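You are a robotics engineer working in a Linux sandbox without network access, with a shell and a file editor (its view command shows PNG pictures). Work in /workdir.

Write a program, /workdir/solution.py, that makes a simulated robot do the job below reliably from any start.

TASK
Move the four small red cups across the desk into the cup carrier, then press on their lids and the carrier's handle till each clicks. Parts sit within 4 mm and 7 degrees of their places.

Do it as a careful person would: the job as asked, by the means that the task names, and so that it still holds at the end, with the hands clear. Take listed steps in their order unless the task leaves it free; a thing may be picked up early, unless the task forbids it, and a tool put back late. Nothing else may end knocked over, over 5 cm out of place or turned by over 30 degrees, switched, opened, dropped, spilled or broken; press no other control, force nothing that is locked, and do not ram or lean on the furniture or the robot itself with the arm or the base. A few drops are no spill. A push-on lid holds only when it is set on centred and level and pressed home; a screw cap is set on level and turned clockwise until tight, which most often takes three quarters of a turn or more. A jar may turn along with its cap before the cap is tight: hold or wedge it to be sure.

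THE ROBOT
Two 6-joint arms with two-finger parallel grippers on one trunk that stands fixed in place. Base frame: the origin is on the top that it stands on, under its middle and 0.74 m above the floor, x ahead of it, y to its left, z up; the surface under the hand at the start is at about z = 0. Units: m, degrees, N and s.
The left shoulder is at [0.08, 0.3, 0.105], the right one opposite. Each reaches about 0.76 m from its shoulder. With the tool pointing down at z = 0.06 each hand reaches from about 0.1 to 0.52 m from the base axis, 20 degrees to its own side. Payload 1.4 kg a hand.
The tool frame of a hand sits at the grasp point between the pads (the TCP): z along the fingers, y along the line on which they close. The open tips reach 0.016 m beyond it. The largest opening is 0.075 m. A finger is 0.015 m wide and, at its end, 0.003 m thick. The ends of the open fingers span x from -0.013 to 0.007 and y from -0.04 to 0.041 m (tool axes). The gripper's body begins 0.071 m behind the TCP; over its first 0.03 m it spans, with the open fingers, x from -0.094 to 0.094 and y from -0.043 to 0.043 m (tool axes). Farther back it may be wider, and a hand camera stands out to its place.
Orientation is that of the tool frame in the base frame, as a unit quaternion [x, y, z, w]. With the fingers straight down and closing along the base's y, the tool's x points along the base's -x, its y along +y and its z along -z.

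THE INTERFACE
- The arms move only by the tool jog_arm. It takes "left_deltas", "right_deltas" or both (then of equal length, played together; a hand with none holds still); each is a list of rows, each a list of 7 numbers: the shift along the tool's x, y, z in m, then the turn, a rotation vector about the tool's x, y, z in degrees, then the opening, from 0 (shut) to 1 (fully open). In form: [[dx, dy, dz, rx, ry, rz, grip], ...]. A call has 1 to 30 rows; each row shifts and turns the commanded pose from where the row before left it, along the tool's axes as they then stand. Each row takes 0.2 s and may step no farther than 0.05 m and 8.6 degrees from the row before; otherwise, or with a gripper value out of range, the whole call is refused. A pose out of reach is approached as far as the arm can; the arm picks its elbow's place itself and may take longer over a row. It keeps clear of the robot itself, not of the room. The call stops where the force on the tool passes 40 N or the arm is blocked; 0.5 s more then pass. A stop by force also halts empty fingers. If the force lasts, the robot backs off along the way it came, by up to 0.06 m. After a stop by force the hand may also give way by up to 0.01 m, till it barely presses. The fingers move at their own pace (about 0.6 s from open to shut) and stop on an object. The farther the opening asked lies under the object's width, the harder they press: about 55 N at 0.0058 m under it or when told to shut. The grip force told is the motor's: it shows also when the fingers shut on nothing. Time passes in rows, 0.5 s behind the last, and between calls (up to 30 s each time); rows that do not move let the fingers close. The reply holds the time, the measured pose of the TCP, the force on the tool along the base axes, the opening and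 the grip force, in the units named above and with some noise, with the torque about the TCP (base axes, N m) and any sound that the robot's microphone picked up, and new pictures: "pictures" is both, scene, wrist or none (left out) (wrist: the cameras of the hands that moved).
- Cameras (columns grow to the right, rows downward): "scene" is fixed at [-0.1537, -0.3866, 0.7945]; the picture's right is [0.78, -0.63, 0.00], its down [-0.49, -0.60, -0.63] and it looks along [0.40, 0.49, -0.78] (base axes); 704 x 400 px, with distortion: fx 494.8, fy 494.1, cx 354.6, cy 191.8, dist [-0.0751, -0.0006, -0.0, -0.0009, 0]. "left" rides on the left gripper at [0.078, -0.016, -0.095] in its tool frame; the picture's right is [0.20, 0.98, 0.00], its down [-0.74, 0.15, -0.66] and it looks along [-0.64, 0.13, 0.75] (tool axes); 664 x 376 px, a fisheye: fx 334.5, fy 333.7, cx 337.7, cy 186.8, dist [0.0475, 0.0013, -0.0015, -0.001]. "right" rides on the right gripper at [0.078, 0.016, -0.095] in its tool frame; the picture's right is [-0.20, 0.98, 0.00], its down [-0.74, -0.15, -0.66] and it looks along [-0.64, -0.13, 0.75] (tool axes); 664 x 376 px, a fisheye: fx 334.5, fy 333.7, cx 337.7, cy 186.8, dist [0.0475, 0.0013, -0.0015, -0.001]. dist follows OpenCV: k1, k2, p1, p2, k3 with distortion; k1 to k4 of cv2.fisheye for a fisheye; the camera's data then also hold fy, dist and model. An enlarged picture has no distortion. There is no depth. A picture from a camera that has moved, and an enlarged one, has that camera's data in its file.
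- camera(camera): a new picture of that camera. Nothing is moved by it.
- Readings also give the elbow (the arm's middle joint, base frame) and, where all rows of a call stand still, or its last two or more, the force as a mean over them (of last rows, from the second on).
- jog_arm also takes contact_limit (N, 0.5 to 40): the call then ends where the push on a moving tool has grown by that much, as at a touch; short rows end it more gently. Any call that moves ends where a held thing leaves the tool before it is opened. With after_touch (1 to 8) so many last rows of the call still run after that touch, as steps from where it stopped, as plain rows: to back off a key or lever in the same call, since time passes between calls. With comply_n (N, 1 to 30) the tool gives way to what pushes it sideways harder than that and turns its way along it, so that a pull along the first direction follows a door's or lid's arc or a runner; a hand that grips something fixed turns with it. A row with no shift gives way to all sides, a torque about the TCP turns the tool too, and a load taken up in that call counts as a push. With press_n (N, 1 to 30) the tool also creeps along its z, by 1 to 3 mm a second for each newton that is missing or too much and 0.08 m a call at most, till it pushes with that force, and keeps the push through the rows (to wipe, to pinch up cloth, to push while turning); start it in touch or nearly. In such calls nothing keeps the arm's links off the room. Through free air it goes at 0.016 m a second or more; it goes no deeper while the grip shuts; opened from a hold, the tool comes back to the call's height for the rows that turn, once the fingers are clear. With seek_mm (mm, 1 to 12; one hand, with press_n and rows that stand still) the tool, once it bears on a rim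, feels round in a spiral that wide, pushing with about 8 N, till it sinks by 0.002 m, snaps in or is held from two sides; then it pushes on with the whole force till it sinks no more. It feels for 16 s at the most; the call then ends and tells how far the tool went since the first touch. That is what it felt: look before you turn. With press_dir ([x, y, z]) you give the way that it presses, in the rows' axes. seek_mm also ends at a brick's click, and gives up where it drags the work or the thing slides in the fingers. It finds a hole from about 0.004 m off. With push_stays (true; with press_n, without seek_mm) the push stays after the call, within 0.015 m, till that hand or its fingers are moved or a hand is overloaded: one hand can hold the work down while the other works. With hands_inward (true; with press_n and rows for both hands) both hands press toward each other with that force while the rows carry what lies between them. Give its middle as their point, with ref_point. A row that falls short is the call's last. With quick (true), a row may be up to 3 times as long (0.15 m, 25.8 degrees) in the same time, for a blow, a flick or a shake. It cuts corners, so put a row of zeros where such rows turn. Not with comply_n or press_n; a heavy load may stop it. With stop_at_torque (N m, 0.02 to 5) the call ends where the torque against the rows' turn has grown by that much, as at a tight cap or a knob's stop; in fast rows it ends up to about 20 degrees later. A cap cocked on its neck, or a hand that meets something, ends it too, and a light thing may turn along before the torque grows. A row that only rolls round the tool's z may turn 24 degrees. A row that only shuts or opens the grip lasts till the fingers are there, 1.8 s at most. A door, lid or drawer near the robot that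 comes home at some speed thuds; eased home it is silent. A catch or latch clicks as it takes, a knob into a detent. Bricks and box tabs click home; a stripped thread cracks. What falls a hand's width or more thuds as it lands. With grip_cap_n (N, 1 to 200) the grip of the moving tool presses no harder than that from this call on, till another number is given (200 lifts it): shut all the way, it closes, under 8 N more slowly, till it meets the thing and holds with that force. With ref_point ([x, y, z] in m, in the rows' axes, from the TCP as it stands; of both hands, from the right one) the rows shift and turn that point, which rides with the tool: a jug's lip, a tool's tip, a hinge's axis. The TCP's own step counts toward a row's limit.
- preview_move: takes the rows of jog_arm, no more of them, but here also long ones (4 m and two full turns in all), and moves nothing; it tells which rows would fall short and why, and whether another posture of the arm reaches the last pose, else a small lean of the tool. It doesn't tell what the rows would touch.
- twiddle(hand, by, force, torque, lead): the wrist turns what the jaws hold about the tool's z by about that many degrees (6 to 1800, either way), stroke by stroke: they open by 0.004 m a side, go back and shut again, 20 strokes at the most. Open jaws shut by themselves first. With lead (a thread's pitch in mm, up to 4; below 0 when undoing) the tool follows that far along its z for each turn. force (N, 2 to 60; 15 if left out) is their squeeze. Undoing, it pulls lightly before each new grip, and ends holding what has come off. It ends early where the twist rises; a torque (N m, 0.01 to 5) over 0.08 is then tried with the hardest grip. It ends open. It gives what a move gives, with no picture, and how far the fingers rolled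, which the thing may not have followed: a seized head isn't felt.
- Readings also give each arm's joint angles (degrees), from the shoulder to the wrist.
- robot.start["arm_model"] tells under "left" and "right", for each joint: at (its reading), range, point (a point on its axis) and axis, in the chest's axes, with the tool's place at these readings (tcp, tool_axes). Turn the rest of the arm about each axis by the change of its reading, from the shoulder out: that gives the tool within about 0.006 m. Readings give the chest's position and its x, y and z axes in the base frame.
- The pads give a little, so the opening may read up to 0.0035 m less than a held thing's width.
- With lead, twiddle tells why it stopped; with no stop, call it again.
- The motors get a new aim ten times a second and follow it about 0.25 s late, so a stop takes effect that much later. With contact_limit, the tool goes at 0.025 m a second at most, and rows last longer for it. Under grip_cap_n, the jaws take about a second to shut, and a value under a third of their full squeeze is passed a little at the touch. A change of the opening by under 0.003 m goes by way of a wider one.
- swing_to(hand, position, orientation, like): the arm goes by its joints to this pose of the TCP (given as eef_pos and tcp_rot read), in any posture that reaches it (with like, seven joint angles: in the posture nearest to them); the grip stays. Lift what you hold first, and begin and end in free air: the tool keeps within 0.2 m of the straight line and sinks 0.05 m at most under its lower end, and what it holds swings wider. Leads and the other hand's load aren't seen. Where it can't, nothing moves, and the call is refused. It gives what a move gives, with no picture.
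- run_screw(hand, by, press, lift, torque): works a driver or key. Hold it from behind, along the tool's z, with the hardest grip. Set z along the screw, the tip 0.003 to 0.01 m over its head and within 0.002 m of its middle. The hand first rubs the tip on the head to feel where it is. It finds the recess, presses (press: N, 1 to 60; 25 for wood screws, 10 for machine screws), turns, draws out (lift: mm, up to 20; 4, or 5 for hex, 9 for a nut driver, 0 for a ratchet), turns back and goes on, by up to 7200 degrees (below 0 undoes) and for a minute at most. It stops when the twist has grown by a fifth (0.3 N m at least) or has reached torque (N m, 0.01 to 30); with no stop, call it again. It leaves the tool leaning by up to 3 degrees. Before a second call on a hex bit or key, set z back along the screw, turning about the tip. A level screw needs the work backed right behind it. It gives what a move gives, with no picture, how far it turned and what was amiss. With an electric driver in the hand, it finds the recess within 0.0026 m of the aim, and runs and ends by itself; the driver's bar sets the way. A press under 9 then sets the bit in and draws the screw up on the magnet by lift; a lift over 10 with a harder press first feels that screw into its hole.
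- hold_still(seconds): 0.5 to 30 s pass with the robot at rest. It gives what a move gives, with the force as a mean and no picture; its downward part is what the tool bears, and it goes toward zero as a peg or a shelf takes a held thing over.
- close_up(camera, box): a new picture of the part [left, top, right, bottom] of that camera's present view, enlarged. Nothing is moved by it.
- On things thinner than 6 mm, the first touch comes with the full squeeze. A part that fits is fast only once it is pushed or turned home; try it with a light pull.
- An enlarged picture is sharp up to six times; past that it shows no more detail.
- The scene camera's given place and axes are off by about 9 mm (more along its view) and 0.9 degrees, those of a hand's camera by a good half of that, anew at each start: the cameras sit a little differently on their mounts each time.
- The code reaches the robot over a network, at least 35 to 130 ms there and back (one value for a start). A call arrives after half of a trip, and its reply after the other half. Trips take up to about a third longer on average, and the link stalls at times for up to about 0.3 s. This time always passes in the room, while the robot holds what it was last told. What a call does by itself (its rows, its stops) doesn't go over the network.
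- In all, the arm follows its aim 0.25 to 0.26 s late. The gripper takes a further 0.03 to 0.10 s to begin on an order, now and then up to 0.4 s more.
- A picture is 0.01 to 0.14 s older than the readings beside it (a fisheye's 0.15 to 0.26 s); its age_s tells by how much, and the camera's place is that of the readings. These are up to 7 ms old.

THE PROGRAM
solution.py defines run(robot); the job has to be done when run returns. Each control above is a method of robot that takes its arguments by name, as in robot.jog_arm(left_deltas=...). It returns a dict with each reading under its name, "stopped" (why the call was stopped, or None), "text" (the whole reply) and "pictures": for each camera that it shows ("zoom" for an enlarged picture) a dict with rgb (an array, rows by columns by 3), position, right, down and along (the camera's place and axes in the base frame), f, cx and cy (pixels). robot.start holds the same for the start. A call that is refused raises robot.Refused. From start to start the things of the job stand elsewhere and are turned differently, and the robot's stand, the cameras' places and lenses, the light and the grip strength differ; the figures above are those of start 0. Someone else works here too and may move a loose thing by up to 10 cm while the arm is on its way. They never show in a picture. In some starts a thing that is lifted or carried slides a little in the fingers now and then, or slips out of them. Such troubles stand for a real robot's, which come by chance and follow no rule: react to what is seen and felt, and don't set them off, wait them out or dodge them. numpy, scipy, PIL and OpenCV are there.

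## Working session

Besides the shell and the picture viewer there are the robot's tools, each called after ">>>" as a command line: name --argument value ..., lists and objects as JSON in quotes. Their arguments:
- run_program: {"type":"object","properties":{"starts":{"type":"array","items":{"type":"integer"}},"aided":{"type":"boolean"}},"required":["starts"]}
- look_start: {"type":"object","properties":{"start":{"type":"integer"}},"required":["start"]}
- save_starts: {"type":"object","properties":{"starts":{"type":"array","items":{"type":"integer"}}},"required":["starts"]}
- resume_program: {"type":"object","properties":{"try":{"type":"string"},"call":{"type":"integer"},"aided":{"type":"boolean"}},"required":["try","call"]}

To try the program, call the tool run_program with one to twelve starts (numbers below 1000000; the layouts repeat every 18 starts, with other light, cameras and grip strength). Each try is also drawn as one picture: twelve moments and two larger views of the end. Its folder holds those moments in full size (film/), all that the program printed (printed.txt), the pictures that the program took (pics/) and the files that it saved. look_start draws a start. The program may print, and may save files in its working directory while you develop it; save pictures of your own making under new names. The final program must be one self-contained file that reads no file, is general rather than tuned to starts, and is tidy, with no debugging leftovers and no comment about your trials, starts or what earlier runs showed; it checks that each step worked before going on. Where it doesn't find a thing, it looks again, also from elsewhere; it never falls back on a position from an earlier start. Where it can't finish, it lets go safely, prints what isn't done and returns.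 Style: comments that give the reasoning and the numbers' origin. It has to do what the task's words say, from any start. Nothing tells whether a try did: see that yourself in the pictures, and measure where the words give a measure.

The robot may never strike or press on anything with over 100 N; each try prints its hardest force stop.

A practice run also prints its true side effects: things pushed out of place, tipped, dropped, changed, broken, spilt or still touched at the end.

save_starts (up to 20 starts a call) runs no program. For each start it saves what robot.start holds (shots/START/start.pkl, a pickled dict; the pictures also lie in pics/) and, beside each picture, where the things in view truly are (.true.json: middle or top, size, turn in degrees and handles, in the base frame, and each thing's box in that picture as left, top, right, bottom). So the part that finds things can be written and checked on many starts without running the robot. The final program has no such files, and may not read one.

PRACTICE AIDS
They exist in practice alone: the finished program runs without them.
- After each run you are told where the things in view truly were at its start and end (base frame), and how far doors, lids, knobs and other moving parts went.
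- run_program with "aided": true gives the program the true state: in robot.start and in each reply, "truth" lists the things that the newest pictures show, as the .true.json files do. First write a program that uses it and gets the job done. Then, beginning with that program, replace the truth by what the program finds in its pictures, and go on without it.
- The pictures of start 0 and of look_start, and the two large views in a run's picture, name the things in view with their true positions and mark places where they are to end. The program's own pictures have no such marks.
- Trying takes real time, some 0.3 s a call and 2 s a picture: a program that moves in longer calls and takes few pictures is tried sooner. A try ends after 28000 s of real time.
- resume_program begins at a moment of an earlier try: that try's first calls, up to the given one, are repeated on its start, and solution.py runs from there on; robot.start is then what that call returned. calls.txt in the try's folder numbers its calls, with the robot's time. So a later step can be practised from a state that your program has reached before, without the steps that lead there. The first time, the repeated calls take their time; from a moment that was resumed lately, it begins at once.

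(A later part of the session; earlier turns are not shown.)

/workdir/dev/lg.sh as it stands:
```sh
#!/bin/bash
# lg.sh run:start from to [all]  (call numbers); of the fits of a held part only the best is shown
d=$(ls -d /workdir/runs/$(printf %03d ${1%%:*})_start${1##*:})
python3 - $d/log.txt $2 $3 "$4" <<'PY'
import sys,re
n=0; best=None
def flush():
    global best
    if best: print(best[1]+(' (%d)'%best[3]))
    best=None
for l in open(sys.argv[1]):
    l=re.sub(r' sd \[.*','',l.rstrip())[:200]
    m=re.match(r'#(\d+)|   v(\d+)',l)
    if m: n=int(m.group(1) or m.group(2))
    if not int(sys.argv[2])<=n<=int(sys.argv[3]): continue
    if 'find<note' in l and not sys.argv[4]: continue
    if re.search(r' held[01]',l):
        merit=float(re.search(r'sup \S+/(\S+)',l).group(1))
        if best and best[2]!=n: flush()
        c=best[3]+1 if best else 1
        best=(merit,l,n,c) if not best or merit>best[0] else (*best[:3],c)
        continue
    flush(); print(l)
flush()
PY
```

```bash
cd /workdir/dev; python3 show.py 23:43 1 2 59r 69r 71r 73r; ls ../runs/023_start43/film ../runs/023_start43/pics | head -30; ./lg.sh 23:43 66 76 all | grep -v sits | cut -c1-160
```

```text
../runs/023_start43/film:
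00_0s.png
01_29s.png
02_61s.png
03_87s.png
04_111s.png
05_148s.png
06_179s.png
07_229s.png
08_294s.png
09_372s.png
10_439s.png
11_518s.png

../runs/023_start43/pics:
000_left.json
000_left.png
000_right.json
000_right.png
000_scene.json
000_scene.png
007_left.json
007_left.png
011_left.json
011_left.png
014_left.json
014_left.png
015_left.json
015_left.png
016_left.json
#66 125.9 l fingers<let_go n3 [362.2,168.4,198.1] F [-0.9,0.4,-0.6] gap 74.7 0N
   v67 find<note cup [474.6,298.7,10.2] d [2.6,-1.3,0.2] tilt [-0.2,-0.4] yaw 0.0 sup 0.90/0.72 seen 1.00
   v67 find<note cup [490.0,198.0,9.8] d [2.0,-2.0,-0.2] tilt [-0.2,-0.4] yaw 0.0 sup 0.94/0.67 seen 0.94
   v67 find<note cup [370.9,52.2,12.9] d [-1.1,0.2,2.9] tilt [-0.3,-0.2] yaw -0.0 sup 0.67/0.54 seen 1.00
   v67 find<note lid [449.5,-152.4,6.6] d [1.5,-4.4,-3.4] tilt [0.7,0.3] yaw 0.0 sup 0.96/0.81 seen 1.00
   v67 find<note lid [271.3,-147.7,6.7] d [-0.7,0.3,-3.3] tilt [2.0,-1.8] yaw -0.0 sup 1.00/0.81 seen 0.56
   v67 find<note lid [579.4,-63.8,12.6] d [3.4,0.2,2.6] tilt [3.1,-4.4] yaw -0.1 sup 0.93/0.54 seen 0.34
   v67 find<note lid [277.8,-53.7,8.1] d [-2.2,2.3,-1.9] tilt [0.3,0.2] yaw 0.0 sup 1.00/0.90 seen 0.26
   v67 find<note handle [468.5,94.2,10.4] d [0.5,-1.8,0.4] tilt [-0.3,-0.3] yaw 90.2 sup 0.95/0.61 seen 0.91
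#68 130.4 l move<go n7 [282.8,129.1,208.1] F [5.2,-3.1,3.8] gap 74.7 0N  err [0.9,0.0,-0.3] rot [-0.3,0.3,0.1]
   v69 track<review carrier [327.2,94.1,9.8] d [-0.3,0.4,-0.0] tilt [-0.6,-0.1] yaw 90.0 sup 0.95/0.67 seen 0.88
   v69 find<note cup [475.2,298.5,9.7] d [3.2,-1.5,-0.3] tilt [-0.3,-0.7] yaw 0.0 sup 0.88/0.66 seen 1.00
   v69 find<note cup [356.3,250.2,10.0] d [-3.7,-1.8,-0.0] tilt [-0.4,-0.2] yaw 0.0 sup 0.93/0.80 seen 1.00
   v69 find<note cup [489.2,197.1,10.7] d [1.2,-2.9,0.7] tilt [-0.5,-0.5] yaw 0.0 sup 0.87/0.64 seen 0.94
   v69 find<note lid [277.5,-55.3,8.8] d [1.5,0.7,-1.2] tilt [0.3,0.1] yaw 0.0 sup 0.99/0.87 seen 1.00
   v69 find<note lid [270.9,-150.2,8.0] d [-1.1,1.8,-2.0] tilt [0.6,-0.2] yaw -0.0 sup 1.00/0.76 seen 1.00
   v69 find<note lid [143.8,-78.7,7.4] d [-0.2,1.3,-2.6] tilt [1.9,-2.6] yaw -0.0 sup 1.00/0.83 seen 0.35
   v69 find<note handle [468.1,93.5,11.2] d [0.1,1.5,1.2] tilt [-0.5,-0.1] yaw 89.9 sup 0.98/0.70 seen 0.86
#70 139.4 l move<go n13 [332.0,257.0,146.6] F [5.3,-1.0,2.7] gap 74.7 0N  err [-0.5,1.5,2.2] rot [0.4,0.2,0.5]
   v71 find<note cup [357.8,251.0,9.6] d [3.5,-1.3,-0.4] tilt [0.1,-0.3] yaw -0.0 sup 0.92/0.77 seen 1.00
   v71 find<note cup [357.8,251.0,9.6] d [1.8,3.0,-0.4] tilt [0.1,-0.3] yaw -0.0 sup 0.92/0.77 seen 1.00
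   v71 find<note cup [477.1,299.1,9.6] d [1.1,-0.9,-0.4] tilt [0.1,-0.3] yaw 0.0 sup 0.97/0.69 seen 0.88
   v71 find<note cup [491.9,197.7,9.6] d [-0.1,-2.3,-0.4] tilt [0.0,-0.3] yaw -0.0 sup 0.96/0.59 seen 0.77
   v71 find<note cup [372.6,51.6,12.0] d [-3.4,3.6,2.0] tilt [0.0,-0.6] yaw 0.0 sup 0.65/0.55 seen 1.00
   v71 find<note lid [446.7,-146.9,9.7] d [-1.3,-2.9,-0.3] tilt [1.1,1.2] yaw 0.0 sup 0.94/0.79 seen 0.57
   v71 find<note handle [471.1,92.8,9.1] d [3.1,-3.2,-0.9] tilt [0.4,0.6] yaw 88.0 sup 0.98/0.76 seen 0.34
   v71 find<note handle [487.8,80.0,12.2] d [-0.2,-0.0,2.2] tilt [0.1,1.5] yaw 19.1 sup 0.59/0.42 seen 0.30
#72 144.1 l move<go n5 [353.5,252.5,128.0] F [5.3,-1.5,2.0] gap 74.7 0N  err [0.1,0.3,0.1] rot [-0.1,-0.0,-0.5]
   v73 follow<take cup [358.4,250.9,9.2] d [0.6,-0.1,-0.4] tilt [0.1,-0.3] yaw -0.0 sup 0.93/0.77 seen 0.97
#74 145.9 l move<settle n5 [355.4,252.7,109.1] F [0.3,0.8,3.4] gap 74.7 0N  err [1.4,0.4,1.9] rot [0.1,-0.3,0.1]
   v75 follow<take cup [357.4,251.1,9.4] d [-1.0,0.2,0.2] tilt [0.1,-0.1] yaw -0.0 sup 0.95/0.78 seen 1.00
#76 147.8 l move<settle n6 [353.1,252.1,74.3] F [1.1,0.5,3.0] gap 74.7 0N  err [0.1,0.4,-0.8] rot [0.1,0.2,0.2]
```

View /workdir/dev/a.png

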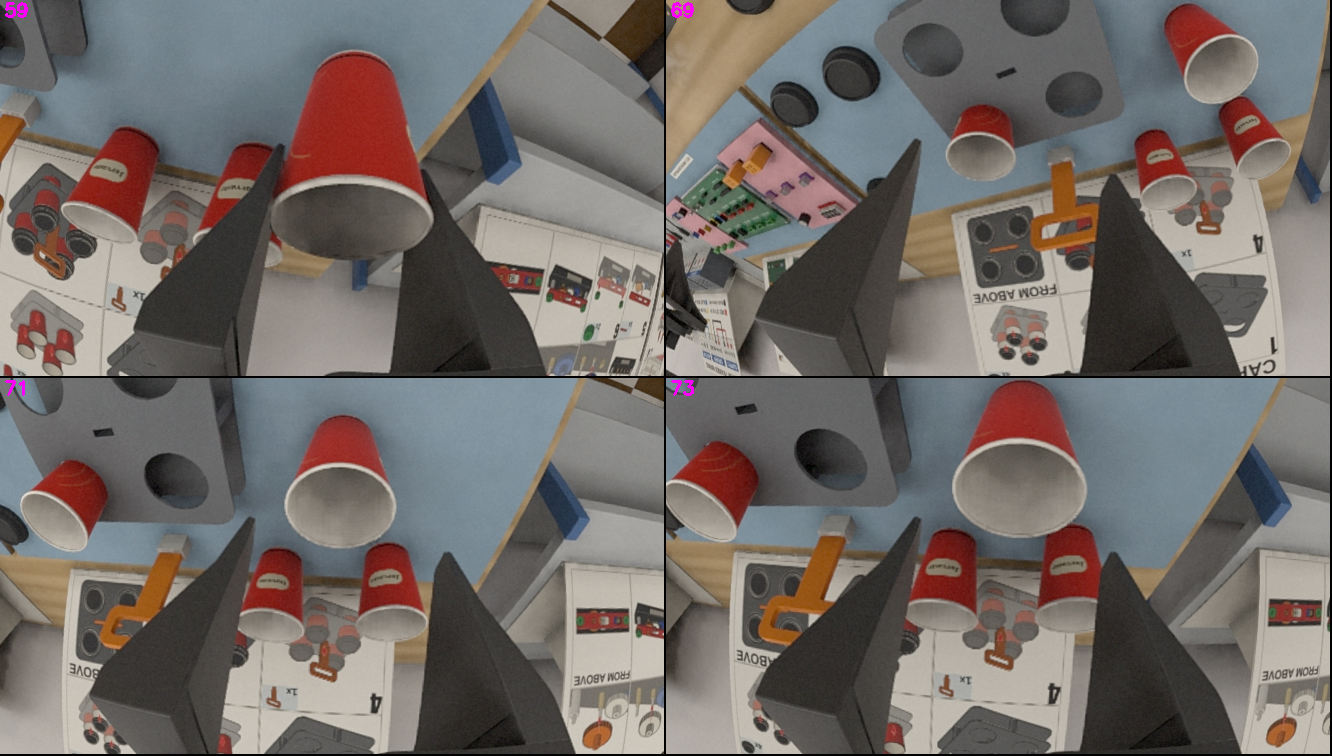

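```bash
cd /workdir/dev; wc -l src/*; cat src/10_head.py src/20_shapes.py
```

```text
   91 src/10_head.py
  228 src/20_shapes.py
  153 src/30_vision.py
  260 src/40_arm.py
  157 src/50_desk.py
  490 src/60_job.py
 1379 total
"""Puts four cups into a carrier, clicks their lids on, and clicks the carrier's handle in.

The joints are soft and the readings lie millimetres and degrees off the truth, so no place is
taken on trust: the hand's camera measures the held part and its seat in one picture, by fitting
their known outlines to the picture's edges, and the hand moves by the difference.
Lengths are in metres, angles in radians unless they are said to be degrees.
"""
from contextlib import suppress

import cv2
import numpy as np
from scipy.optimize import least_squares
from scipy.spatial.transform import Rotation

X, Y, Z = np.eye(3)
DEG = np.pi / 180


class Setback(Exception):
    """Something is not as expected, so the step begins anew with a fresh look."""


class Failed(Exception):
    """The job cannot be finished; the text says why."""


# ------------------------------------------------------------------------------------ geometry

def length(v):
    return np.linalg.norm(v, axis=-1)


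def unit(v):
    return v / (length(v)[..., None] + 1e-12)


def turn(vector):
    """Rotation matrix of a rotation vector."""
    return cv2.Rodrigues(np.asarray(vector, float))[0]


def turn_vector(matrix):
    return Rotation.from_matrix(matrix).as_rotvec()


def swing(a, b):
    """The shortest rotation, as a vector, that lays the unit vector a on b."""
    axis = np.cross(a, b)
    return unit(axis) * np.arctan2(length(axis), a @ b)


def heading(v):
    return np.arctan2(v[1], v[0])


def grid(*axes):
    return np.stack(np.meshgrid(*axes, indexing='ij'), -1).reshape(-1, len(axes))


def pointing(yaw, pitch):
    """Tool axes with a level closing line and the fingers leaning by pitch toward yaw."""
    return turn(yaw * Z) @ turn((np.pi - pitch) * Y)


class Pose:
    """A place p with axes R (as columns). Calling it takes points from its frame to the outer one."""

    def __init__(self, p=(0, 0, 0), R=np.eye(3)):
        self.p, self.R = np.array(p, float), np.array(R, float)

    def __call__(self, points):
        return points @ self.R.T + self.p

    def __matmul__(self, other):
        return Pose(self(other.p), self.R @ other.R)

    def inverse(self):
        return Pose(-self.p @ self.R, self.R.T)

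    def moved(self, shift, rotation=(0, 0, 0)):
        """Shifted, and turned about its own origin, both in the outer frame's axes."""
        return Pose(self.p + shift, turn(rotation) @ self.R)

    def less(self, other):
        """The shift and the rotation vector that take the other pose to this one."""
        return np.r_[self.p - other.p, turn_vector(self.R @ other.R.T)]

    def tilt(self):
        return np.arccos(np.clip(self.R[2, 2], -1, 1))


# -------------------------------------------------------------------------------------- shapes
# Sizes of the kit's parts and of the fingers, measured in enlarged pictures. A part's origin is
# the middle of its foot. outline(eye) gives points on its visible edges, the outward normals there
# and the colour cue that falls off across each; solid(points) tells which points lie within it.

DARK, RED, ORANGE, GREY, HIDDEN = range(5)
MAT = 0.010                # top of the mat; the bare desk is at 0


def edge(eye, points, tangents, outward, cue, bulge=0.0):
    """One stretch of outline; bulge is the radius to which the edge is rounded."""
    normals = unit(np.cross(tangents, points - eye))
    normals *= np.copysign(1, (normals * outward).sum(-1))[:, None]
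    return points + bulge * normals, normals, np.full(len(points), cue)


def ring(eye, centre, radius, cue, bulge=0.0, count=48, facing=1):
    angle = (np.arange(count) + 0.5) * 2 * np.pi / count
    out = np.c_[np.cos(angle), np.sin(angle), 0 * angle]
    return edge(eye, centre + radius * out, np.cross(Z, out), facing * out, cue, bulge)


def line(eye, a, b, outward, cue, step=0.004):
    count = max(2, round(length(np.subtract(b, a)) / step))
    share = (np.arange(count)[:, None] + 0.5) / count
    return edge(eye, a + share * np.subtract(b, a), np.subtract(b, a), outward, cue)


def hoops(*sizes):
    """Eight points on each of these circles (radius, z)."""
    return np.array([(r * np.cos(a), r * np.sin(a), z) for r, z in sizes for a in np.arange(8) * np.pi / 4])


def joined(stretches):
    return tuple(np.concatenate(column) for column in zip(*stretches))


def visible(shape, eye):
    """The shape's outline, less what the shape itself covers."""
    points, normals, cues = shape.outline(eye)
    steps = np.r_[0.0005:0.012:0.001, 0.012:0.13:0.003][:, None, None]
    beside, sight = points + 0.0002 * normals, unit(eye - points)
    shown = ~shape.solid(beside + steps * sight).any(0)
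    if shape.cue in (DARK, ORANGE):            # all of one colour: an edge also needs a free background
        shown &= ~shape.solid(beside - steps * sight).any(0)
    return points[shown], normals[shown], cues[shown]


class Cup:
    name, cue, radius, height = 'cup', RED, 0.0295, 0.076
    lean, support = 0.04, 0.6
    hull, gaps, squeeze = hoops((0.022, 0), (0.026, 0.038), (0.03, 0.076)), (0.042, 0.06), 6
    entry, stages, widths = 0.0335, (0.025, 0.008, 0.004), np.arange(0.85, 0.99, 0.015)
    rim, foot, flare = 0.02845, 0.02065, 0.1048      # middle of the rolled rim; wall r = foot + flare z

    def outline(self, eye):
        # The wall's two sides as seen from the eye are where its tangent planes touch the cone.
        cosine = np.clip((self.foot + self.flare * eye[2]) / max(length(eye[:2]), 1e-6), -1, 1)
        points, normals, cues = ring(eye, (self.height - 0.001) * Z, self.rim, GREY, 0.001, 64)
        # Between them the rim is seen against the wall, so there it is the red that ends.
        near = unit(points[:, :2]) @ unit(eye[:2]) > cosine + 0.1
        normals[near], cues[near] = -normals[near], RED
        # The red print begins 2.3 mm above the foot.
        stretches = [(points, normals, cues), ring(eye, 0.0023 * Z, 0.0209, RED)]
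        for angle in heading(eye) + np.array([-1, 1]) * np.arccos(cosine):
            out = turn(angle * Z) @ X
            stretches.append(line(eye, *[(self.foot + self.flare * z) * out + z * Z for z in (0.006, 0.068)], out, RED))
        return joined(stretches)

    def solid(self, points):
        z = points[..., 2]
        return length(points[..., :2]) < np.interp(z, (0, 0.074), (0.0204, 0.0281), 0, 0)


class Lid:
    name, cue, radius, height = 'lid', DARK, 0.031, 0.016
    lean, support = 0.15, 0.78                       # it may lie aslant on the mat's edge
    hull, gaps, squeeze = hoops((0.031, 0), (0.026, 0.016)), (0.046, 0.064), 30
    entry, stages, widths = 0.006, (0.03, 0.01, 0.005), (1.0,)
    rings = ((0.0305, 0.0005, 0.0005), (0.0287, 0.0046, 0.002), (0.0237, 0.0139, 0.002))  # r, z, bulge

    def outline(self, eye):
        return joined([ring(eye, z * Z, r, DARK, bulge, 64) for r, z, bulge in self.rings])

    def solid(self, points):
        z = points[..., 2]
        radius = np.interp(z, (0, 0.005, 0.0066, 0.0145, 0.0158), (0.0308, 0.0305, 0.0275, 0.0254, 0.0237), 0, 0)
        return length(points[..., :2]) < radius


class Handle:
    """A flat part in its x-z plane: a loop on a stem, which ends in the tab that clicks."""
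    name, cue, radius, height = 'handle', ORANGE, 0.036, 0.118
    lean, support = 0.05, 0.55
    hull = np.vstack([grid((-0.012, 0.012), (0,), (0, 0.04)), grid((-0.036, 0.036), (0,), (0.08, 0.118))])
    gaps, squeeze = (0.0025, 0.012), 45
    entry, stages, widths = 0.018, (0.075, 0.03, 0.008, 0.005), (1.0,)
    # Slabs with rounded corners: half width, half thickness, bottom, top, corner radius.
    tab, stem = (0.0079, 0.0024, 0, 0.0182, 0), (0.0118, 0.0035, 0.0182, 0.085, 0)
    loop, window = (0.0359, 0.0035, 0.081, 0.118, 0.008), (0.0265, 0.0035, 0.090, 0.109, 0.003)

    def __init__(self, free):
        self.slabs = [self.stem, self.loop] + [self.tab] * free       # the tab shows only out of a slot

    def outline(self, eye):
        stretches = []
        for slab in (*self.slabs, self.window):
            (width, half, low, top, corner), sign = slab, -1 if slab is self.window else 1
            middle, inner = (low + top) / 2 * Z, np.array([width - corner, 0, (top - low) / 2 - corner])
            for out, along in ((X, Z), (-X, Z), (Z, X), (-Z, X)):
                side, reach = middle + out * (inner + corner), along * inner
                stretches += [line(eye, side - reach + half * face, side + reach + half * face, sign * out + face,
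                                   ORANGE, 0.003) for face in (-Y, Y)]
            # Seen edge on, it ends where the line of sight grazes a corner.
            for quarter in grid((-1, 1), (0,), (-1, 1)) if sign > 0 else ():
                centre = middle + quarter * inner
                out = unit(np.cross(Y, centre - eye))
                out *= np.sign(out @ quarter)
                if (out * quarter >= 0).all():
                    point = centre + corner * out
                    stretches.append(line(eye, point - 0.8 * half * Y, point + 0.8 * half * Y, out, ORANGE, 0.0008))
        return joined(stretches)

    def solid(self, points):
        def within(width, half, low, top, corner):
            x = np.maximum(np.abs(points[..., 0]) - width + corner, 0)
            z = np.maximum(np.abs(points[..., 2] - (low + top) / 2) - (top - low) / 2 + corner, 0)
            return (np.abs(points[..., 1]) < half) & (np.hypot(x, z) <= corner)
        return np.any([within(*slab) for slab in self.slabs], 0) & ~within(*self.window)


class Seat:
    """The place of a part's foot in the carrier's frame."""

    def __init__(self, shape, place):
        self.shape, self.place, self.filled = shape, place, False


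class Carrier:
    """The top plate with four holes and the slot (along x), and the parts that sit in it so far."""
    name, cue, radius, height = 'carrier', GREY, 0.082, 0.037
    lean, support = 0.05, 0.6
    holes = grid((-0.0431, 0.0431), (-0.0431, 0.0431), (0.0035,))     # where the cups' feet rest
    hole_radius, corner, slot = 0.0243, 0.016, (0.008, 0.0025)

    def __init__(self):
        self.seats = ([Seat(CUP, hole) for hole in self.holes]
                      + [Seat(LID, hole + (CUP.height - LID.entry) * Z) for hole in self.holes]
                      + [Seat(HANDLE, (self.height - HANDLE.entry) * Z)])

    @property
    def parts(self):
        return [(seat.shape, seat.place) for seat in self.seats if seat.filled]

    def empty(self, shape=None):
        """The empty seats, for this shape or for any, in the task's order."""
        return [seat for seat in self.seats if not seat.filled and shape in (None, seat.shape)]

    def outline(self, eye):
        top, straight = self.height * Z, self.radius - self.corner
        stretches = [ring(eye, hole * (1, 1, 0) + top, self.hole_radius, GREY, count=32, facing=-1)
                     for hole in self.holes]
        for out, along in ((X, Y), (-X, Y), (Y, X), (-Y, X)):
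            middle = top + self.radius * out
            stretches.append(line(eye, middle - straight * along, middle + straight * along, out, GREY, 0.007))
            middle, reach = top + out * (*self.slot, 0), 0.8 * along * (*self.slot, 0)
            stretches.append(line(eye, middle - reach, middle + reach, out, DARK, 0.002))
        for shape, place in self.parts:
            points, normals, cues = visible(shape, eye - place)
            above = points[:, 2] + place[2] > self.height
            stretches.append((points[above] + place, normals[above], cues[above]))
        return joined(stretches)

    def solid(self, points):
        inside = np.zeros(points.shape[:-1], bool)
        for shape, place in self.parts:
            inside |= shape.solid(points - place)
        return inside


class Squeezed:
    """A held part: the fingers narrow a paper cup along its y axis, and the plate hides what has sunk in."""

    def __init__(self, shape, width, sunk=0.0):
        self.shape = FREE_HANDLE if shape is HANDLE else shape
        self.cue, self.height, self.scale, self.sunk = shape.cue, shape.height, np.array([1, width, 1]), sunk

    def outline(self, eye):
        points, normals, cues = self.shape.outline(eye / self.scale)
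        above = points[:, 2] > self.sunk - 0.001
        return points[above] * self.scale, unit(normals[above] / self.scale), cues[above]

    def solid(self, points):
        return self.shape.solid(points / self.scale)


class Fingers:
    """Both fingers in the tool frame. Columns: z, x of the back edge, thickness."""
    cue, height, front = DARK, 0.0, 0.0065
    table = np.array([(16, -7.2, 2.4), (13, -9.6, 2.9), (8, -14.3, 3.8), (0, -20.7, 5.2), (-10, -27.3, 7),
                      (-20, -33.9, 11), (-30, -55, 21), (-43, -94, 28)]) / 1000

    def __init__(self, gap):
        self.gap = gap

    def corners(self, side):
        """The corners of one finger's cross sections: inner back, outer front, inner front, outer back."""
        z, back, thick = self.table.T
        inner, outer = side * self.gap / 2 + 0 * z, side * (self.gap / 2 + thick)
        front = self.front + 0 * z
        return [np.c_[x, y, z] for x, y in ((back, inner), (front, outer), (front, inner), (back, outer))]

    def outline(self, eye):
        stretches = []
        for side in (-1, 1):
            inner, outer, front, _ = self.corners(side)
            stretches += [line(eye, inner[i], inner[i + 1], -side * Y - X, DARK, 0.003) for i in range(5)]
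            stretches += [line(eye, outer[i], outer[i + 1], side * Y, DARK, 0.003) for i in range(4)]
            stretches.append(line(eye, front[0], outer[0], Z, DARK))
        return joined(stretches)

    def solid(self, points):
        return np.zeros(points.shape[:-1], bool)


CUP, LID, HANDLE, FREE_HANDLE = Cup(), Lid(), Handle(free=False), Handle(free=True)
```

```bash
cd /workdir/dev; cat src/30_vision.py
```

```text
# -------------------------------------------------------------------------------------- vision

def camera_pose(picture):
    axes = np.array([picture['right'], picture['down'], picture['along']]).T
    return Pose(picture['position'], Rotation.from_matrix(axes).as_matrix())


class View:
    """A picture with its camera's pose, in which known shapes are searched for and measured."""

    def __init__(self, picture, pose):
        self.pose, self.lens, self.dist = pose, picture.get('model'), picture.get('dist')
        self.focal = np.array([picture['f'], picture.get('fy', picture['f'])])
        self.centre = np.array([picture['cx'], picture['cy']])
        self.rgb = cv2.GaussianBlur(picture['rgb'].astype(np.float32), (0, 0), 0.8)
        r, g, b = cv2.split(self.rgb)
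        most, least = np.maximum(np.maximum(r, g), b), np.minimum(np.minimum(r, g), b)
        # The cues are ratios, so that exposure drops out, scaled to change by about 1 across a good edge.
        self.cues = np.dstack([-np.log(most + 10) / 0.7, np.maximum(r - g, 0) / (r + g + 20) / 0.4,
                               np.clip(np.minimum(2 * (g - b), r - g - 0.7 * b) / (r + 20) / 0.25, 0, 1),
                               np.clip(1.6 - (most - least) / (most + 10) / 0.2, 0, 1), 0 * r])
        self.cues[[0, -1], :, HIDDEN] = self.cues[:, [0, -1], HIDDEN] = 1
        # The level from which a cue counts as that colour; black is half as bright as the brighter parts.
        self.least = {DARK: np.percentile(self.cues[::4, ::4, DARK], 25) + 1, RED: 0.8, ORANGE: 0.6, GREY: 0.6}

    def pixels(self, points):
        c = (points - self.pose.p) @ self.pose.R
        u = c[..., :2] / np.maximum(c[..., 2:], 1e-4)
        r2, k = (u * u).sum(-1, keepdims=True) + 1e-12, self.dist
        if self.lens == 'fisheye':
            angle = np.arctan(np.sqrt(r2))
            u = u * angle / np.sqrt(r2) * np.polyval([*k[::-1], 1], angle * angle)
        elif self.lens:
            u = u * np.polyval([k[4], k[1], k[0], 1], np.minimum(r2, 2))
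        return u * self.focal + self.centre

    def cues_at(self, points):
        rows, columns = self.rgb.shape[:2]
        u = np.clip(self.pixels(points) + 0.5, 0, (columns - 1, rows - 1)).astype(int)
        return self.cues[u[..., 1], u[..., 0]]

    def hide(self, points, margin=4):
        """Marks as hidden what lies behind the hull of these points, and margin pixels round it."""
        points = points[(points - self.pose.p) @ self.pose.R[:, 2] > 0.01]
        if len(points) > 2:
            hull = cv2.convexHull(np.clip(self.pixels(points), -4000, 4000).astype(np.int32))
            mask = np.zeros(self.rgb.shape[:2], np.uint8)
            cv2.fillConvexPoly(mask, hull, 1)
            cv2.polylines(mask, [hull], True, 1, 2 * margin + 1)
            self.cues[mask > 0, HIDDEN] = 1

    def outline(self, shape, pose):
        points, normals, cues = visible(shape, pose.inverse()(self.pose.p))
        return pose(points), normals @ pose.R.T, cues

    def contrast(self, points, normals, cues, reach):
        """How well (0..1) the picture changes as it should across each point, and whether it shows."""
        inner, outer = self.cues_at(points - reach * normals), self.cues_at(points + reach * normals)
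        drop = inner - outer
        drop[..., GREY] = inner[..., GREY] * np.minimum(4 * np.abs(drop[..., DARK]) + drop[..., GREY], 1)
        value = np.clip(drop[..., np.arange(len(cues)), cues], 0, 1)
        return value, inner[..., HIDDEN] + outer[..., HIDDEN] == 0

    def match(self, shape, pose, shifts, reach):
        """A score (0..1) for each shift of the shape; what is hidden counts as a poor match."""
        outline = self.outline(shape, pose)
        points, normals, cues = (column[::max(1, len(column) // 50)] for column in outline)
        value, shown = self.contrast(points + shifts[:, None], normals, cues, reach)
        return np.where(shown, value, 0.25).mean(1)

    def edges(self, points, normals, cues, width):
        """For each point: pixels to the best edge within width, pixels per metre, found, shown."""
        at = self.pixels(points)
        along = unit(self.pixels(points + 1e-4 * np.cross(normals, points - self.pose.p)) - at)
        across = along[:, ::-1] * (1, -1)
        scale = ((self.pixels(points + 1e-5 * normals) - at) * across).sum(1) / 1e-5
        across, scale = across * np.sign(scale)[:, None], np.maximum(np.abs(scale), 1)
        offsets = np.arange(-width - 1, width + 1.01, 0.5)
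        path = (at[:, None] + offsets[:, None] * across[:, None]).astype(np.float32)
        profile = sum(cv2.remap(self.rgb, path + side * along[:, None].astype(np.float32), None,
                                cv2.INTER_LINEAR, borderMode=cv2.BORDER_REPLICATE) for side in (-1, 0, 1)) / 3
        slope = length(profile[:, 2:] - profile[:, :-2])
        before, here, after = slope[:, :-2], slope[:, 1:-1], slope[:, 2:]
        offsets, step = offsets[2:-2], normals / scale[:, None]
        value, shown = self.contrast(points + offsets[:, None, None] * step, step, cues, 1.8)
        peaks = here * (here >= before) * (here > after) * (here > 2) * ((value > 0.12) & shown).T
        best = np.arange(len(at)), np.argmax(peaks * np.exp(-0.5 * (offsets / width) ** 2), 1)
        # A parabola through the three samples round the peak places the edge between pixels.
        fraction = 0.25 * (before - after)[best] / np.minimum((before - 2 * here + after)[best], -1e-9)
        found = peaks[best] > 0
        return np.where(found, offsets[best[1]] + fraction, 0), scale, found, shown[len(offsets) // 2]

    def fit(self, shape, guess, spread, search=0.0, axes=np.eye(3)):
        """The shape's pose near a guess whose error has the spreads (along the axes, and about them).

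        The result also tells the share of the visible outline that lies on edges (support), the share
        of the outline that is visible (seen) and the spreads that are left.
        """
        spread, pose = np.asarray(spread, float), guess
        if search:
            sight = unit(guess.p + shape.height / 2 * Z - self.pose.p)
            side = unit(np.cross(sight, X + Y + Z))
            steps = np.linspace(-search, search, 19)
            shifts = grid(steps, steps, steps[1::4]) @ np.array([side, np.cross(sight, side), sight])
            score = self.match(shape, guess, shifts, max(search / 9, 0.001))
            pose = guess.moved(shifts[np.argmax(score - 0.01 * length(shifts @ axes / spread[:3]) ** 2)])
        for width in (7, 5, 3, 2, 2):
            points, normals, cues = self.outline(shape, pose)
            offset, scale, found, shown = self.edges(points, normals, cues, width)
            slopes = scale[:, None] * np.c_[normals @ axes, np.cross(points - pose.p, normals) @ axes] * spread
            drift = np.r_[(pose.p - guess.p) @ axes, turn_vector(pose.R @ guess.R.T) @ axes] / spread
            change = np.zeros(6)
            for softness in (0.6, 0.4, 0.25, 0.25):
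                weight = found / (1 + ((offset - slopes @ change) / (softness * width)) ** 2) ** 2
                normal = slopes.T @ (slopes * weight[:, None]) + np.eye(6)
                change = np.linalg.solve(normal, slopes.T @ (weight * offset) - drift)
            pose = pose.moved(*(change * spread).reshape(2, 3) @ axes.T)
        pose.support = (found & shown & (np.abs(offset - slopes @ change) < 1)).sum() / max(shown.sum(), 1)
        pose.merit = weight.sum() / max(shown.sum(), 1)
        pose.seen, pose.spread = shown.mean(), spread * np.sqrt(np.diag(np.linalg.inv(normal)))
        return pose

    def coloured(self, shape, pose):
        """Whether the shape's own colour lies just within its outline."""
        points, normals, cues = self.outline(shape, pose)
        inner = self.cues_at((points - 0.003 * normals)[cues == shape.cue])
        levels = inner[inner[:, HIDDEN] == 0, shape.cue]
        return len(levels) > 5 and np.percentile(levels, 75) > self.least[shape.cue]

    def find(self, shape, area, z, yaws=(0,)):
        """All things of this shape that stand in the area (x, x, y, y) at about height z, best first."""
        shifts = grid(*[np.arange(-0.03, 0.031, 0.004)] * 2, (0,))
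        hits = []
        for tile in grid(*(np.arange(low + 0.03, high + 0.03, 0.064) for low, high in (area[:2], area[2:])), (z,)):
            cues = self.cues_at(tile + shifts + 0.6 * shape.height * Z)
            if not (cues[cues[:, HIDDEN] == 0, shape.cue] > self.least[shape.cue]).any():
                continue
            for yaw in yaws:
                pose = Pose(tile, turn(yaw * Z))
                score = self.match(shape, pose, shifts, 0.004)
                hits.append((score.max(), pose.moved(shifts[np.argmax(score)])))
        tried, things = [], []
        for score, pose in sorted(hits, key=lambda hit: -hit[0])[:24]:
            if score < 0.42 or any(length((pose.p - p)[:2]) < 0.02 for p in tried):
                continue
            tried.append(pose.p)
            pose = self.fit(shape, pose, (0.01, 0.01, 0.008, shape.lean, shape.lean, 0.1), 0.008)
            if (pose.support > shape.support and pose.seen > 0.45 and self.coloured(shape, pose)
                    and all(length((pose.p - other.p)[:2]) > 1.5 * shape.radius for other in things)):
                things.append(pose)
        return things
```

```bash
cd /workdir/dev; cat src/40_arm.py
```

```text
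# ----------------------------------------------------------------------------------------- arm

class Arm:
    """One arm with its hand and camera. Its poses are the readings, corrected by what the camera saw."""
    joints = [0, 1, 3, 4, 5, 6]                # the third joint of the readings does not move
    opening, shut = 0.075, 0.002               # the widest gap, and one that no part leaves
    reversal = np.array([0.5, 1.5, 1.0, 0.6, 0.4, 0.2])      # how much a joint's turning back is shunned
    # Half the gears' play, measured against the camera. Gravity takes it up in the joints that it loads.
    backlash = np.array([0.15, 0.03, 0.02, 0.03, 0.1, 0.06]) * DEG

    def __init__(self, robot, side):
        self.robot, self.side = robot, side
        model, chest = robot.start['arm_model'][side], np.array(robot.start['chest position'])
        self.zero, self.limits = (np.radians(np.array(model[key])[self.joints]) for key in ('at', 'range'))
        self.pivots = np.array(model['point'])[self.joints] + chest
        self.axes = unit(np.array(model['axis'])[self.joints])
        self.tool = Pose(model['tcp'] + chest, Rotation.from_matrix(np.array(model['tool_axes']).T).as_matrix())
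        self.base = self.pivots[0] * (1, 1, 0)
        self.lead = np.zeros(6)                # command less reading, for each joint
        self.friction = np.ones(6)             # as a multiple of the usual; learnt from the moves
        self.bend = np.zeros(6)                # truth less reading, for each joint
        self.offset = np.zeros(3)              # truth less reading, for the arm's foot
        self.play = np.zeros(6)                # link less motor, for each joint
        self.went = np.zeros(6)                # by how much each joint turned in the last call
        self.grip, self.load, self.held, self.width, self.clicks = 1.0, None, None, 1.0, 0
        self.awake = False                     # whether it has looked round and is calibrated
        self.read(robot.start)
        self.mount = self.given_mount = self.reading.inverse() @ camera_pose(robot.start['pictures'][side])

    # Kinematics.

    def chain(self, angles):
        """The tool's pose at these joint angles, and its Jacobian."""
        frame, axes, pivots = Pose(), [], []
        for axis, pivot, angle in zip(self.axes, self.pivots, angles - self.zero):
            axes.append(frame.R @ axis)
            pivots.append(frame(pivot))
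            rotation = turn(axis * angle)
            frame = frame @ Pose(pivot - rotation @ pivot, rotation)
        tool = frame @ self.tool
        return tool, np.vstack([np.cross(axes, tool.p - pivots).T, np.transpose(axes)])

    def solve(self, pose, angles=None, margin=2.5 * DEG):
        """Joint angles that bring the tool to this pose, or None if it is out of reach."""
        angles = self.zero if angles is None else angles
        for _ in range(25):
            tool, jacobian = self.chain(angles)
            tool = self.corrected(tool, jacobian)
            error = pose.less(tool)
            if length(error) < 3e-5:
                within = (angles > self.limits[:, 0] + margin) & (angles < self.limits[:, 1] - margin)
                return angles if within.all() and 40 * DEG < angles[2] < 150 * DEG else None
            step = np.linalg.solve(jacobian.T @ jacobian + 1e-5 * np.eye(6), jacobian.T @ error)
            angles = angles + step / max(1, np.abs(step).max() / 0.4)
        return None

    def corrected(self, tool, jacobian, way=1):
        shift, rotation = (jacobian @ self.bend).reshape(2, 3)
        return tool.moved(way * (shift + self.offset), way * rotation)

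    def bearing(self, point):
        return heading(point - self.base)

    def reachable(self, pose, angles=None):
        """The pose, leaning outward (about the load's foot) as far as the wrist's limit asks, and its angles."""
        axis, pivot = turn(self.bearing(pose.p) * Z) @ -Y, pose(self.held.p) if self.load else pose.p
        for lean in np.arange(0, 45, 1.5) * DEG:
            leaning = Pose(pivot, turn(lean * axis)) @ pose.moved(-pivot)
            solution = self.solve(leaning, angles)
            if solution is not None:
                return leaning, solution
        raise Setback(f'the {self.side} hand cannot reach {pose.p.round(3)}')

    def between(self, a, b, share):
        """A pose on the straight line; the hand turns with the arm, so that the wrist stays in range."""
        p = a.p + share * (b.p - a.p)
        first, last = (turn(-self.bearing(end.p) * Z) @ end.R for end in (a, b))
        return Pose(p, turn(self.bearing(p) * Z) @ turn(share * turn_vector(last @ first.T)) @ first)

    # Readings and pictures.

    def read(self, reply):
        def value(name):
            return np.array(reply[f'{self.side}_{name}'], float)
        self.reading = Pose(value('eef_pos'), Rotation.from_quat(value('tcp_rot')).as_matrix())
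        self.angles = np.radians(value('joint angles')[self.joints])
        self.gap, self.force = float(value('finger_gap')), value('contact_force')
        self.jacobian = self.chain(self.angles)[1]
        self.clicks += any(sound in str(reply.get('heard')) for sound in ('click', 'snap'))
        return reply

    @property
    def pose(self):
        return self.corrected(self.reading.moved(*(self.jacobian @ self.play).reshape(2, 3)), self.jacobian)

    def snapshot(self):
        picture = self.robot.camera(camera=self.side)['pictures'][self.side]
        self.reading = camera_pose(picture) @ self.given_mount.inverse()
        return picture, self.reading.moved(*(self.jacobian @ self.play).reshape(2, 3)), self.jacobian, self.gap

    def view(self, snapshot=None, loaded=True):
        """What the hand's camera sees, with the hand itself and its load masked."""
        picture, reading, jacobian, gap = snapshot or self.snapshot()
        tool = self.corrected(reading, jacobian)
        view = View(picture, tool @ self.mount)
        for side in (-1, 1):
            corners = np.array(Fingers(gap).corners(side))
            for section in range(corners.shape[1] - 1):
                view.hide(tool(corners[:, section:section + 2].reshape(-1, 3)))
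        view.hide(tool(grid((-0.094, -0.04, 0.007), np.linspace(-0.07, 0.07, 5), (-0.08, -0.069))))
        if self.load and loaded:
            view.hide(view.outline(Squeezed(self.load, self.width), tool @ self.held)[0])
        return view

    def calibrate(self, snapshots):
        """Finds how the camera really sits, from the open fingers in pictures with different backgrounds."""
        picture = dict(snapshots[0][0], rgb=np.max([snapshot[0]['rgb'] for snapshot in snapshots], 0))
        fingers = View(picture, self.mount).fit(Fingers(snapshots[0][3]), Pose(), [0.005] * 3 + [0.006] * 3, 0.013)
        if fingers.support < 0.6:
            raise Setback(f'the {self.side} camera does not show its fingers')
        self.mount = fingers.inverse() @ self.mount

    def anchor(self, sightings, guess, known):
        """Finds the joints' errors from sightings of one thing that lies level on the mat; returns its pose.

        A sighting is a snapshot and the thing's pose in the camera's frame. The guess may be known to be right.
        """
        def level(x):
            return Pose((*(guess.p[:2] + x[9:11]), MAT), turn((heading(guess.R[:, 0]) + x[11]) * Z))

        def misfit(x):
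            self.bend, self.offset = x[:6], x[6:9]
            misses = [(self.corrected(*snapshot[1:3]) @ self.mount @ pose).less(level(x)) for snapshot, pose in sightings]
            # The wrist's joints are off the most. In the arm's first pose the fingertips are off the least.
            tips = self.corrected(*self.chain(self.zero)).p - self.tool.p
            return np.r_[np.ravel(misses / np.repeat((0.002, 0.5 * DEG), 3)), tips / 0.005,
                         self.bend / np.repeat((0.7 * DEG, 2.5 * DEG), 3), known * x[9:] / (0.002, 0.002, 0.5 * DEG)]

        best = least_squares(misfit, np.zeros(12), x_scale=0.01, loss='soft_l1', f_scale=2).x
        self.bend, self.offset = best[:6], best[6:9]
        return level(best)

    # Moves.

    def slack(self, point):
        """How far friction lets each joint trail its command; the shoulder's grows with the reach."""
        shoulder = max(2.5 * length((point - self.base)[:2]), 0.35)
        return np.array([0.25, shoulder, 0.75, 0.55, 0.45, 0.5]) * DEG * self.friction

    def jog(self, rows, **options):
        """Plays rows of shift and turn, which nothing should stop, and checks that the load is still there."""
        before, rows = self.reading, [[*map(float, row), self.grip] for row in rows]
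        for first in range(0, len(rows), 30):
            reply = self.read(self.robot.jog_arm(**{f'{self.side}_deltas': rows[first:first + 30]}, **options))
            if reply['stopped'] or 'out of reach' in reply['text']:
                self.lead = np.zeros(6)
                raise Setback(f'the {self.side} hand did not get where it was sent')
        self.went = np.linalg.solve(self.jacobian, self.reading.less(before))
        self.lead = self.lead - self.went
        self.play = np.clip(self.play - self.went, -self.backlash, self.backlash)
        if self.load and self.gap < self.shut:
            name, self.load = self.load.name, None
            raise Setback(f'the {name} slipped out of the fingers')

    def wait(self, rows, **options):
        self.jog([np.zeros(6)] * rows, **options)

    def move(self, *corners, step=0.03, touch=False):
        """Goes through these poses in straight lines, slowing at each.

        With touch the last pose may lie beyond a stop: the soft joints turn the rest of the way into
        a push of about 0.7 N a millimetre, which lasts till the next move.
        """
        start, play, rows = self.pose, self.play, []
        command = self.reading.moved(*(self.jacobian @ self.lead).reshape(2, 3))
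        lead = np.clip(self.lead, -self.slack(start.p), self.slack(start.p))
        # The model's angles differ a little from the read ones, so the path is taken from the model alone.
        solution = self.solve(start, self.angles, -5 * DEG)
        angles = moved_to = self.angles if solution is None else solution
        for corner in corners:
            corner = self.reachable(corner, angles)[0]
            size = max(length(corner.p - start.p) / step, length(corner.less(start)[3:]) / (5 * DEG))
            count = int(np.ceil(1.3 * size + 0.5 * (size > 0.3) + 1e-6))
            for share in np.arange(1, count + 1) / count:
                share -= 0.5 * np.sin(2 * np.pi * share) / (2 * np.pi)
                pose, angles = self.reachable(self.between(start, corner, share), angles)
                # Each joint's command runs ahead by its slack, in the direction in which it goes.
                moving, way = np.abs(angles - moved_to) > 0.1 * DEG, np.sign(angles - moved_to)
                lead = np.where(moving, way * self.slack(pose.p), lead)
                play = np.where(moving, -way * self.backlash, play)
                moved_to = np.where(moving, angles, moved_to)
                jacobian = self.chain(angles)[1]
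                aim = self.corrected(pose, jacobian, -1).moved(*(jacobian @ (lead - play)).reshape(2, 3))
                # A row may step 0.05 m and 8.6 degrees at the most.
                parts = int(max(length(aim.p - command.p) / 0.048, length(aim.less(command)[3:]) / (8.3 * DEG))) + 1
                for left in range(parts, 0, -1):
                    change = command.inverse() @ aim
                    shift, rotation = change.p / left, turn_vector(change.R) / left
                    rows.append(np.r_[shift, rotation / DEG])
                    command = command @ Pose(shift, turn(rotation))
            start = corner
        self.jog(rows + [np.zeros(6)])
        self.play = play if len(corners) > 1 else self.play
        self.lead = lead + touch * np.linalg.solve(self.jacobian, start.less(self.pose))

    def nudge(self, error, jacobian):
        """One small step against an error that is scaled, like the Jacobian, by what is tolerated.

        A joint that turns back must first cross its dead band, which is known only roughly. So the step
        uses as few joints as will do, prefers those that go on as they went, and falls a little short.
        """
        options = []
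        for used in grid(*[(False, True)] * 6)[1:]:
            part, step = jacobian[:, used] * DEG, np.zeros(6)
            step[used] = np.linalg.solve(part.T @ part + 0.3 * np.eye(used.sum()), part.T @ error) * DEG
            cost = length(error - jacobian @ step) ** 2 + 0.15 * used.sum() + self.reversal @ (step * self.lead < 0)
            options.append((cost, step))
        step = min(options, key=lambda option: option[0])[1]
        way, slack, was = np.sign(step), self.slack(self.reading.p), self.lead
        back = way * was < 0
        ahead = np.where(back, slack - 0.12 * DEG, np.maximum(slack, way * was + 0.06 * DEG * (way * was > slack)))
        self.lead = np.where(way != 0, step + self.play + way * (ahead + self.backlash), was)
        row = (self.jacobian @ (self.lead - was)).reshape(2, 3) @ self.reading.R / 2
        self.jog([np.r_[row[0], row[1] / DEG]] * 2 + [np.zeros(6)] * 2)
        # A joint that has moved stands at the edge of its band, which tells how wide that is.
        went = way * self.went > 0.07 * DEG
        self.friction *= np.where(went, np.clip(way * self.lead / slack, 0.5, 1.8) ** 0.2, 1)
        self.friction = np.clip(self.friction, 0.4, 2.5)
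        self.lead = np.where(went, way * self.slack(self.reading.p), self.lead)

    def settle(self, pose, within, point=np.zeros(3)):
        """Goes to a pose nearby and makes up for what friction leaves at a point of the tool frame."""
        pose = self.reachable(pose, self.angles)[0]
        if length(pose(point) - self.pose(point)) > 0.006 or length(pose.less(self.pose)[3:]) > 2.5 * DEG:
            self.move(pose, step=0.01)
        # Height and turns matter less than the place over the desk.
        tolerance = np.array([within, within, 0.003, 1.4 * DEG, 1.4 * DEG, 2 * DEG])
        for _ in range(4):
            now, jacobian = self.pose, self.jacobian.copy()
            error = np.r_[pose(point) - now(point), pose.less(now)[3:]] / tolerance
            if length(error) < 1.4:
                break
            jacobian[:3] += np.cross(jacobian[3:].T, now.R @ point).T
            self.nudge(error, jacobian / tolerance[:, None])

    def fingers(self, gap, **options):
        self.grip = float(np.clip(gap / self.opening, 0, 1))
        self.wait(3, **options)

    def cloud(self, gap, loaded=True):
        """Points on the hand, its camera and its load, in the tool frame, for keeping clear of things."""
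        fingers = np.array([Fingers(gap).corners(side) for side in (-1, 1)])
        points = [fingers.reshape(-1, 3), (fingers[:, :2] + fingers[:, 2:]).reshape(-1, 3) / 2,
                  grid(np.linspace(-0.094, 0.006, 6), np.linspace(-0.045, 0.045, 5), (-0.06,)),
                  self.mount.p + grid((-0.04, -0.01, 0.018), (-0.012, 0.012), (-0.005, 0.011))]
        # The wrist is a round body whose axis runs 0.044 m behind the fingers.
        points.append(hoops((0.035, -0.08), (0.035, -0.13), (0.035, -0.18)) - 0.044 * X)
        return np.vstack(points + [self.held(self.load.hull)] if self.load and loaded else points)
```

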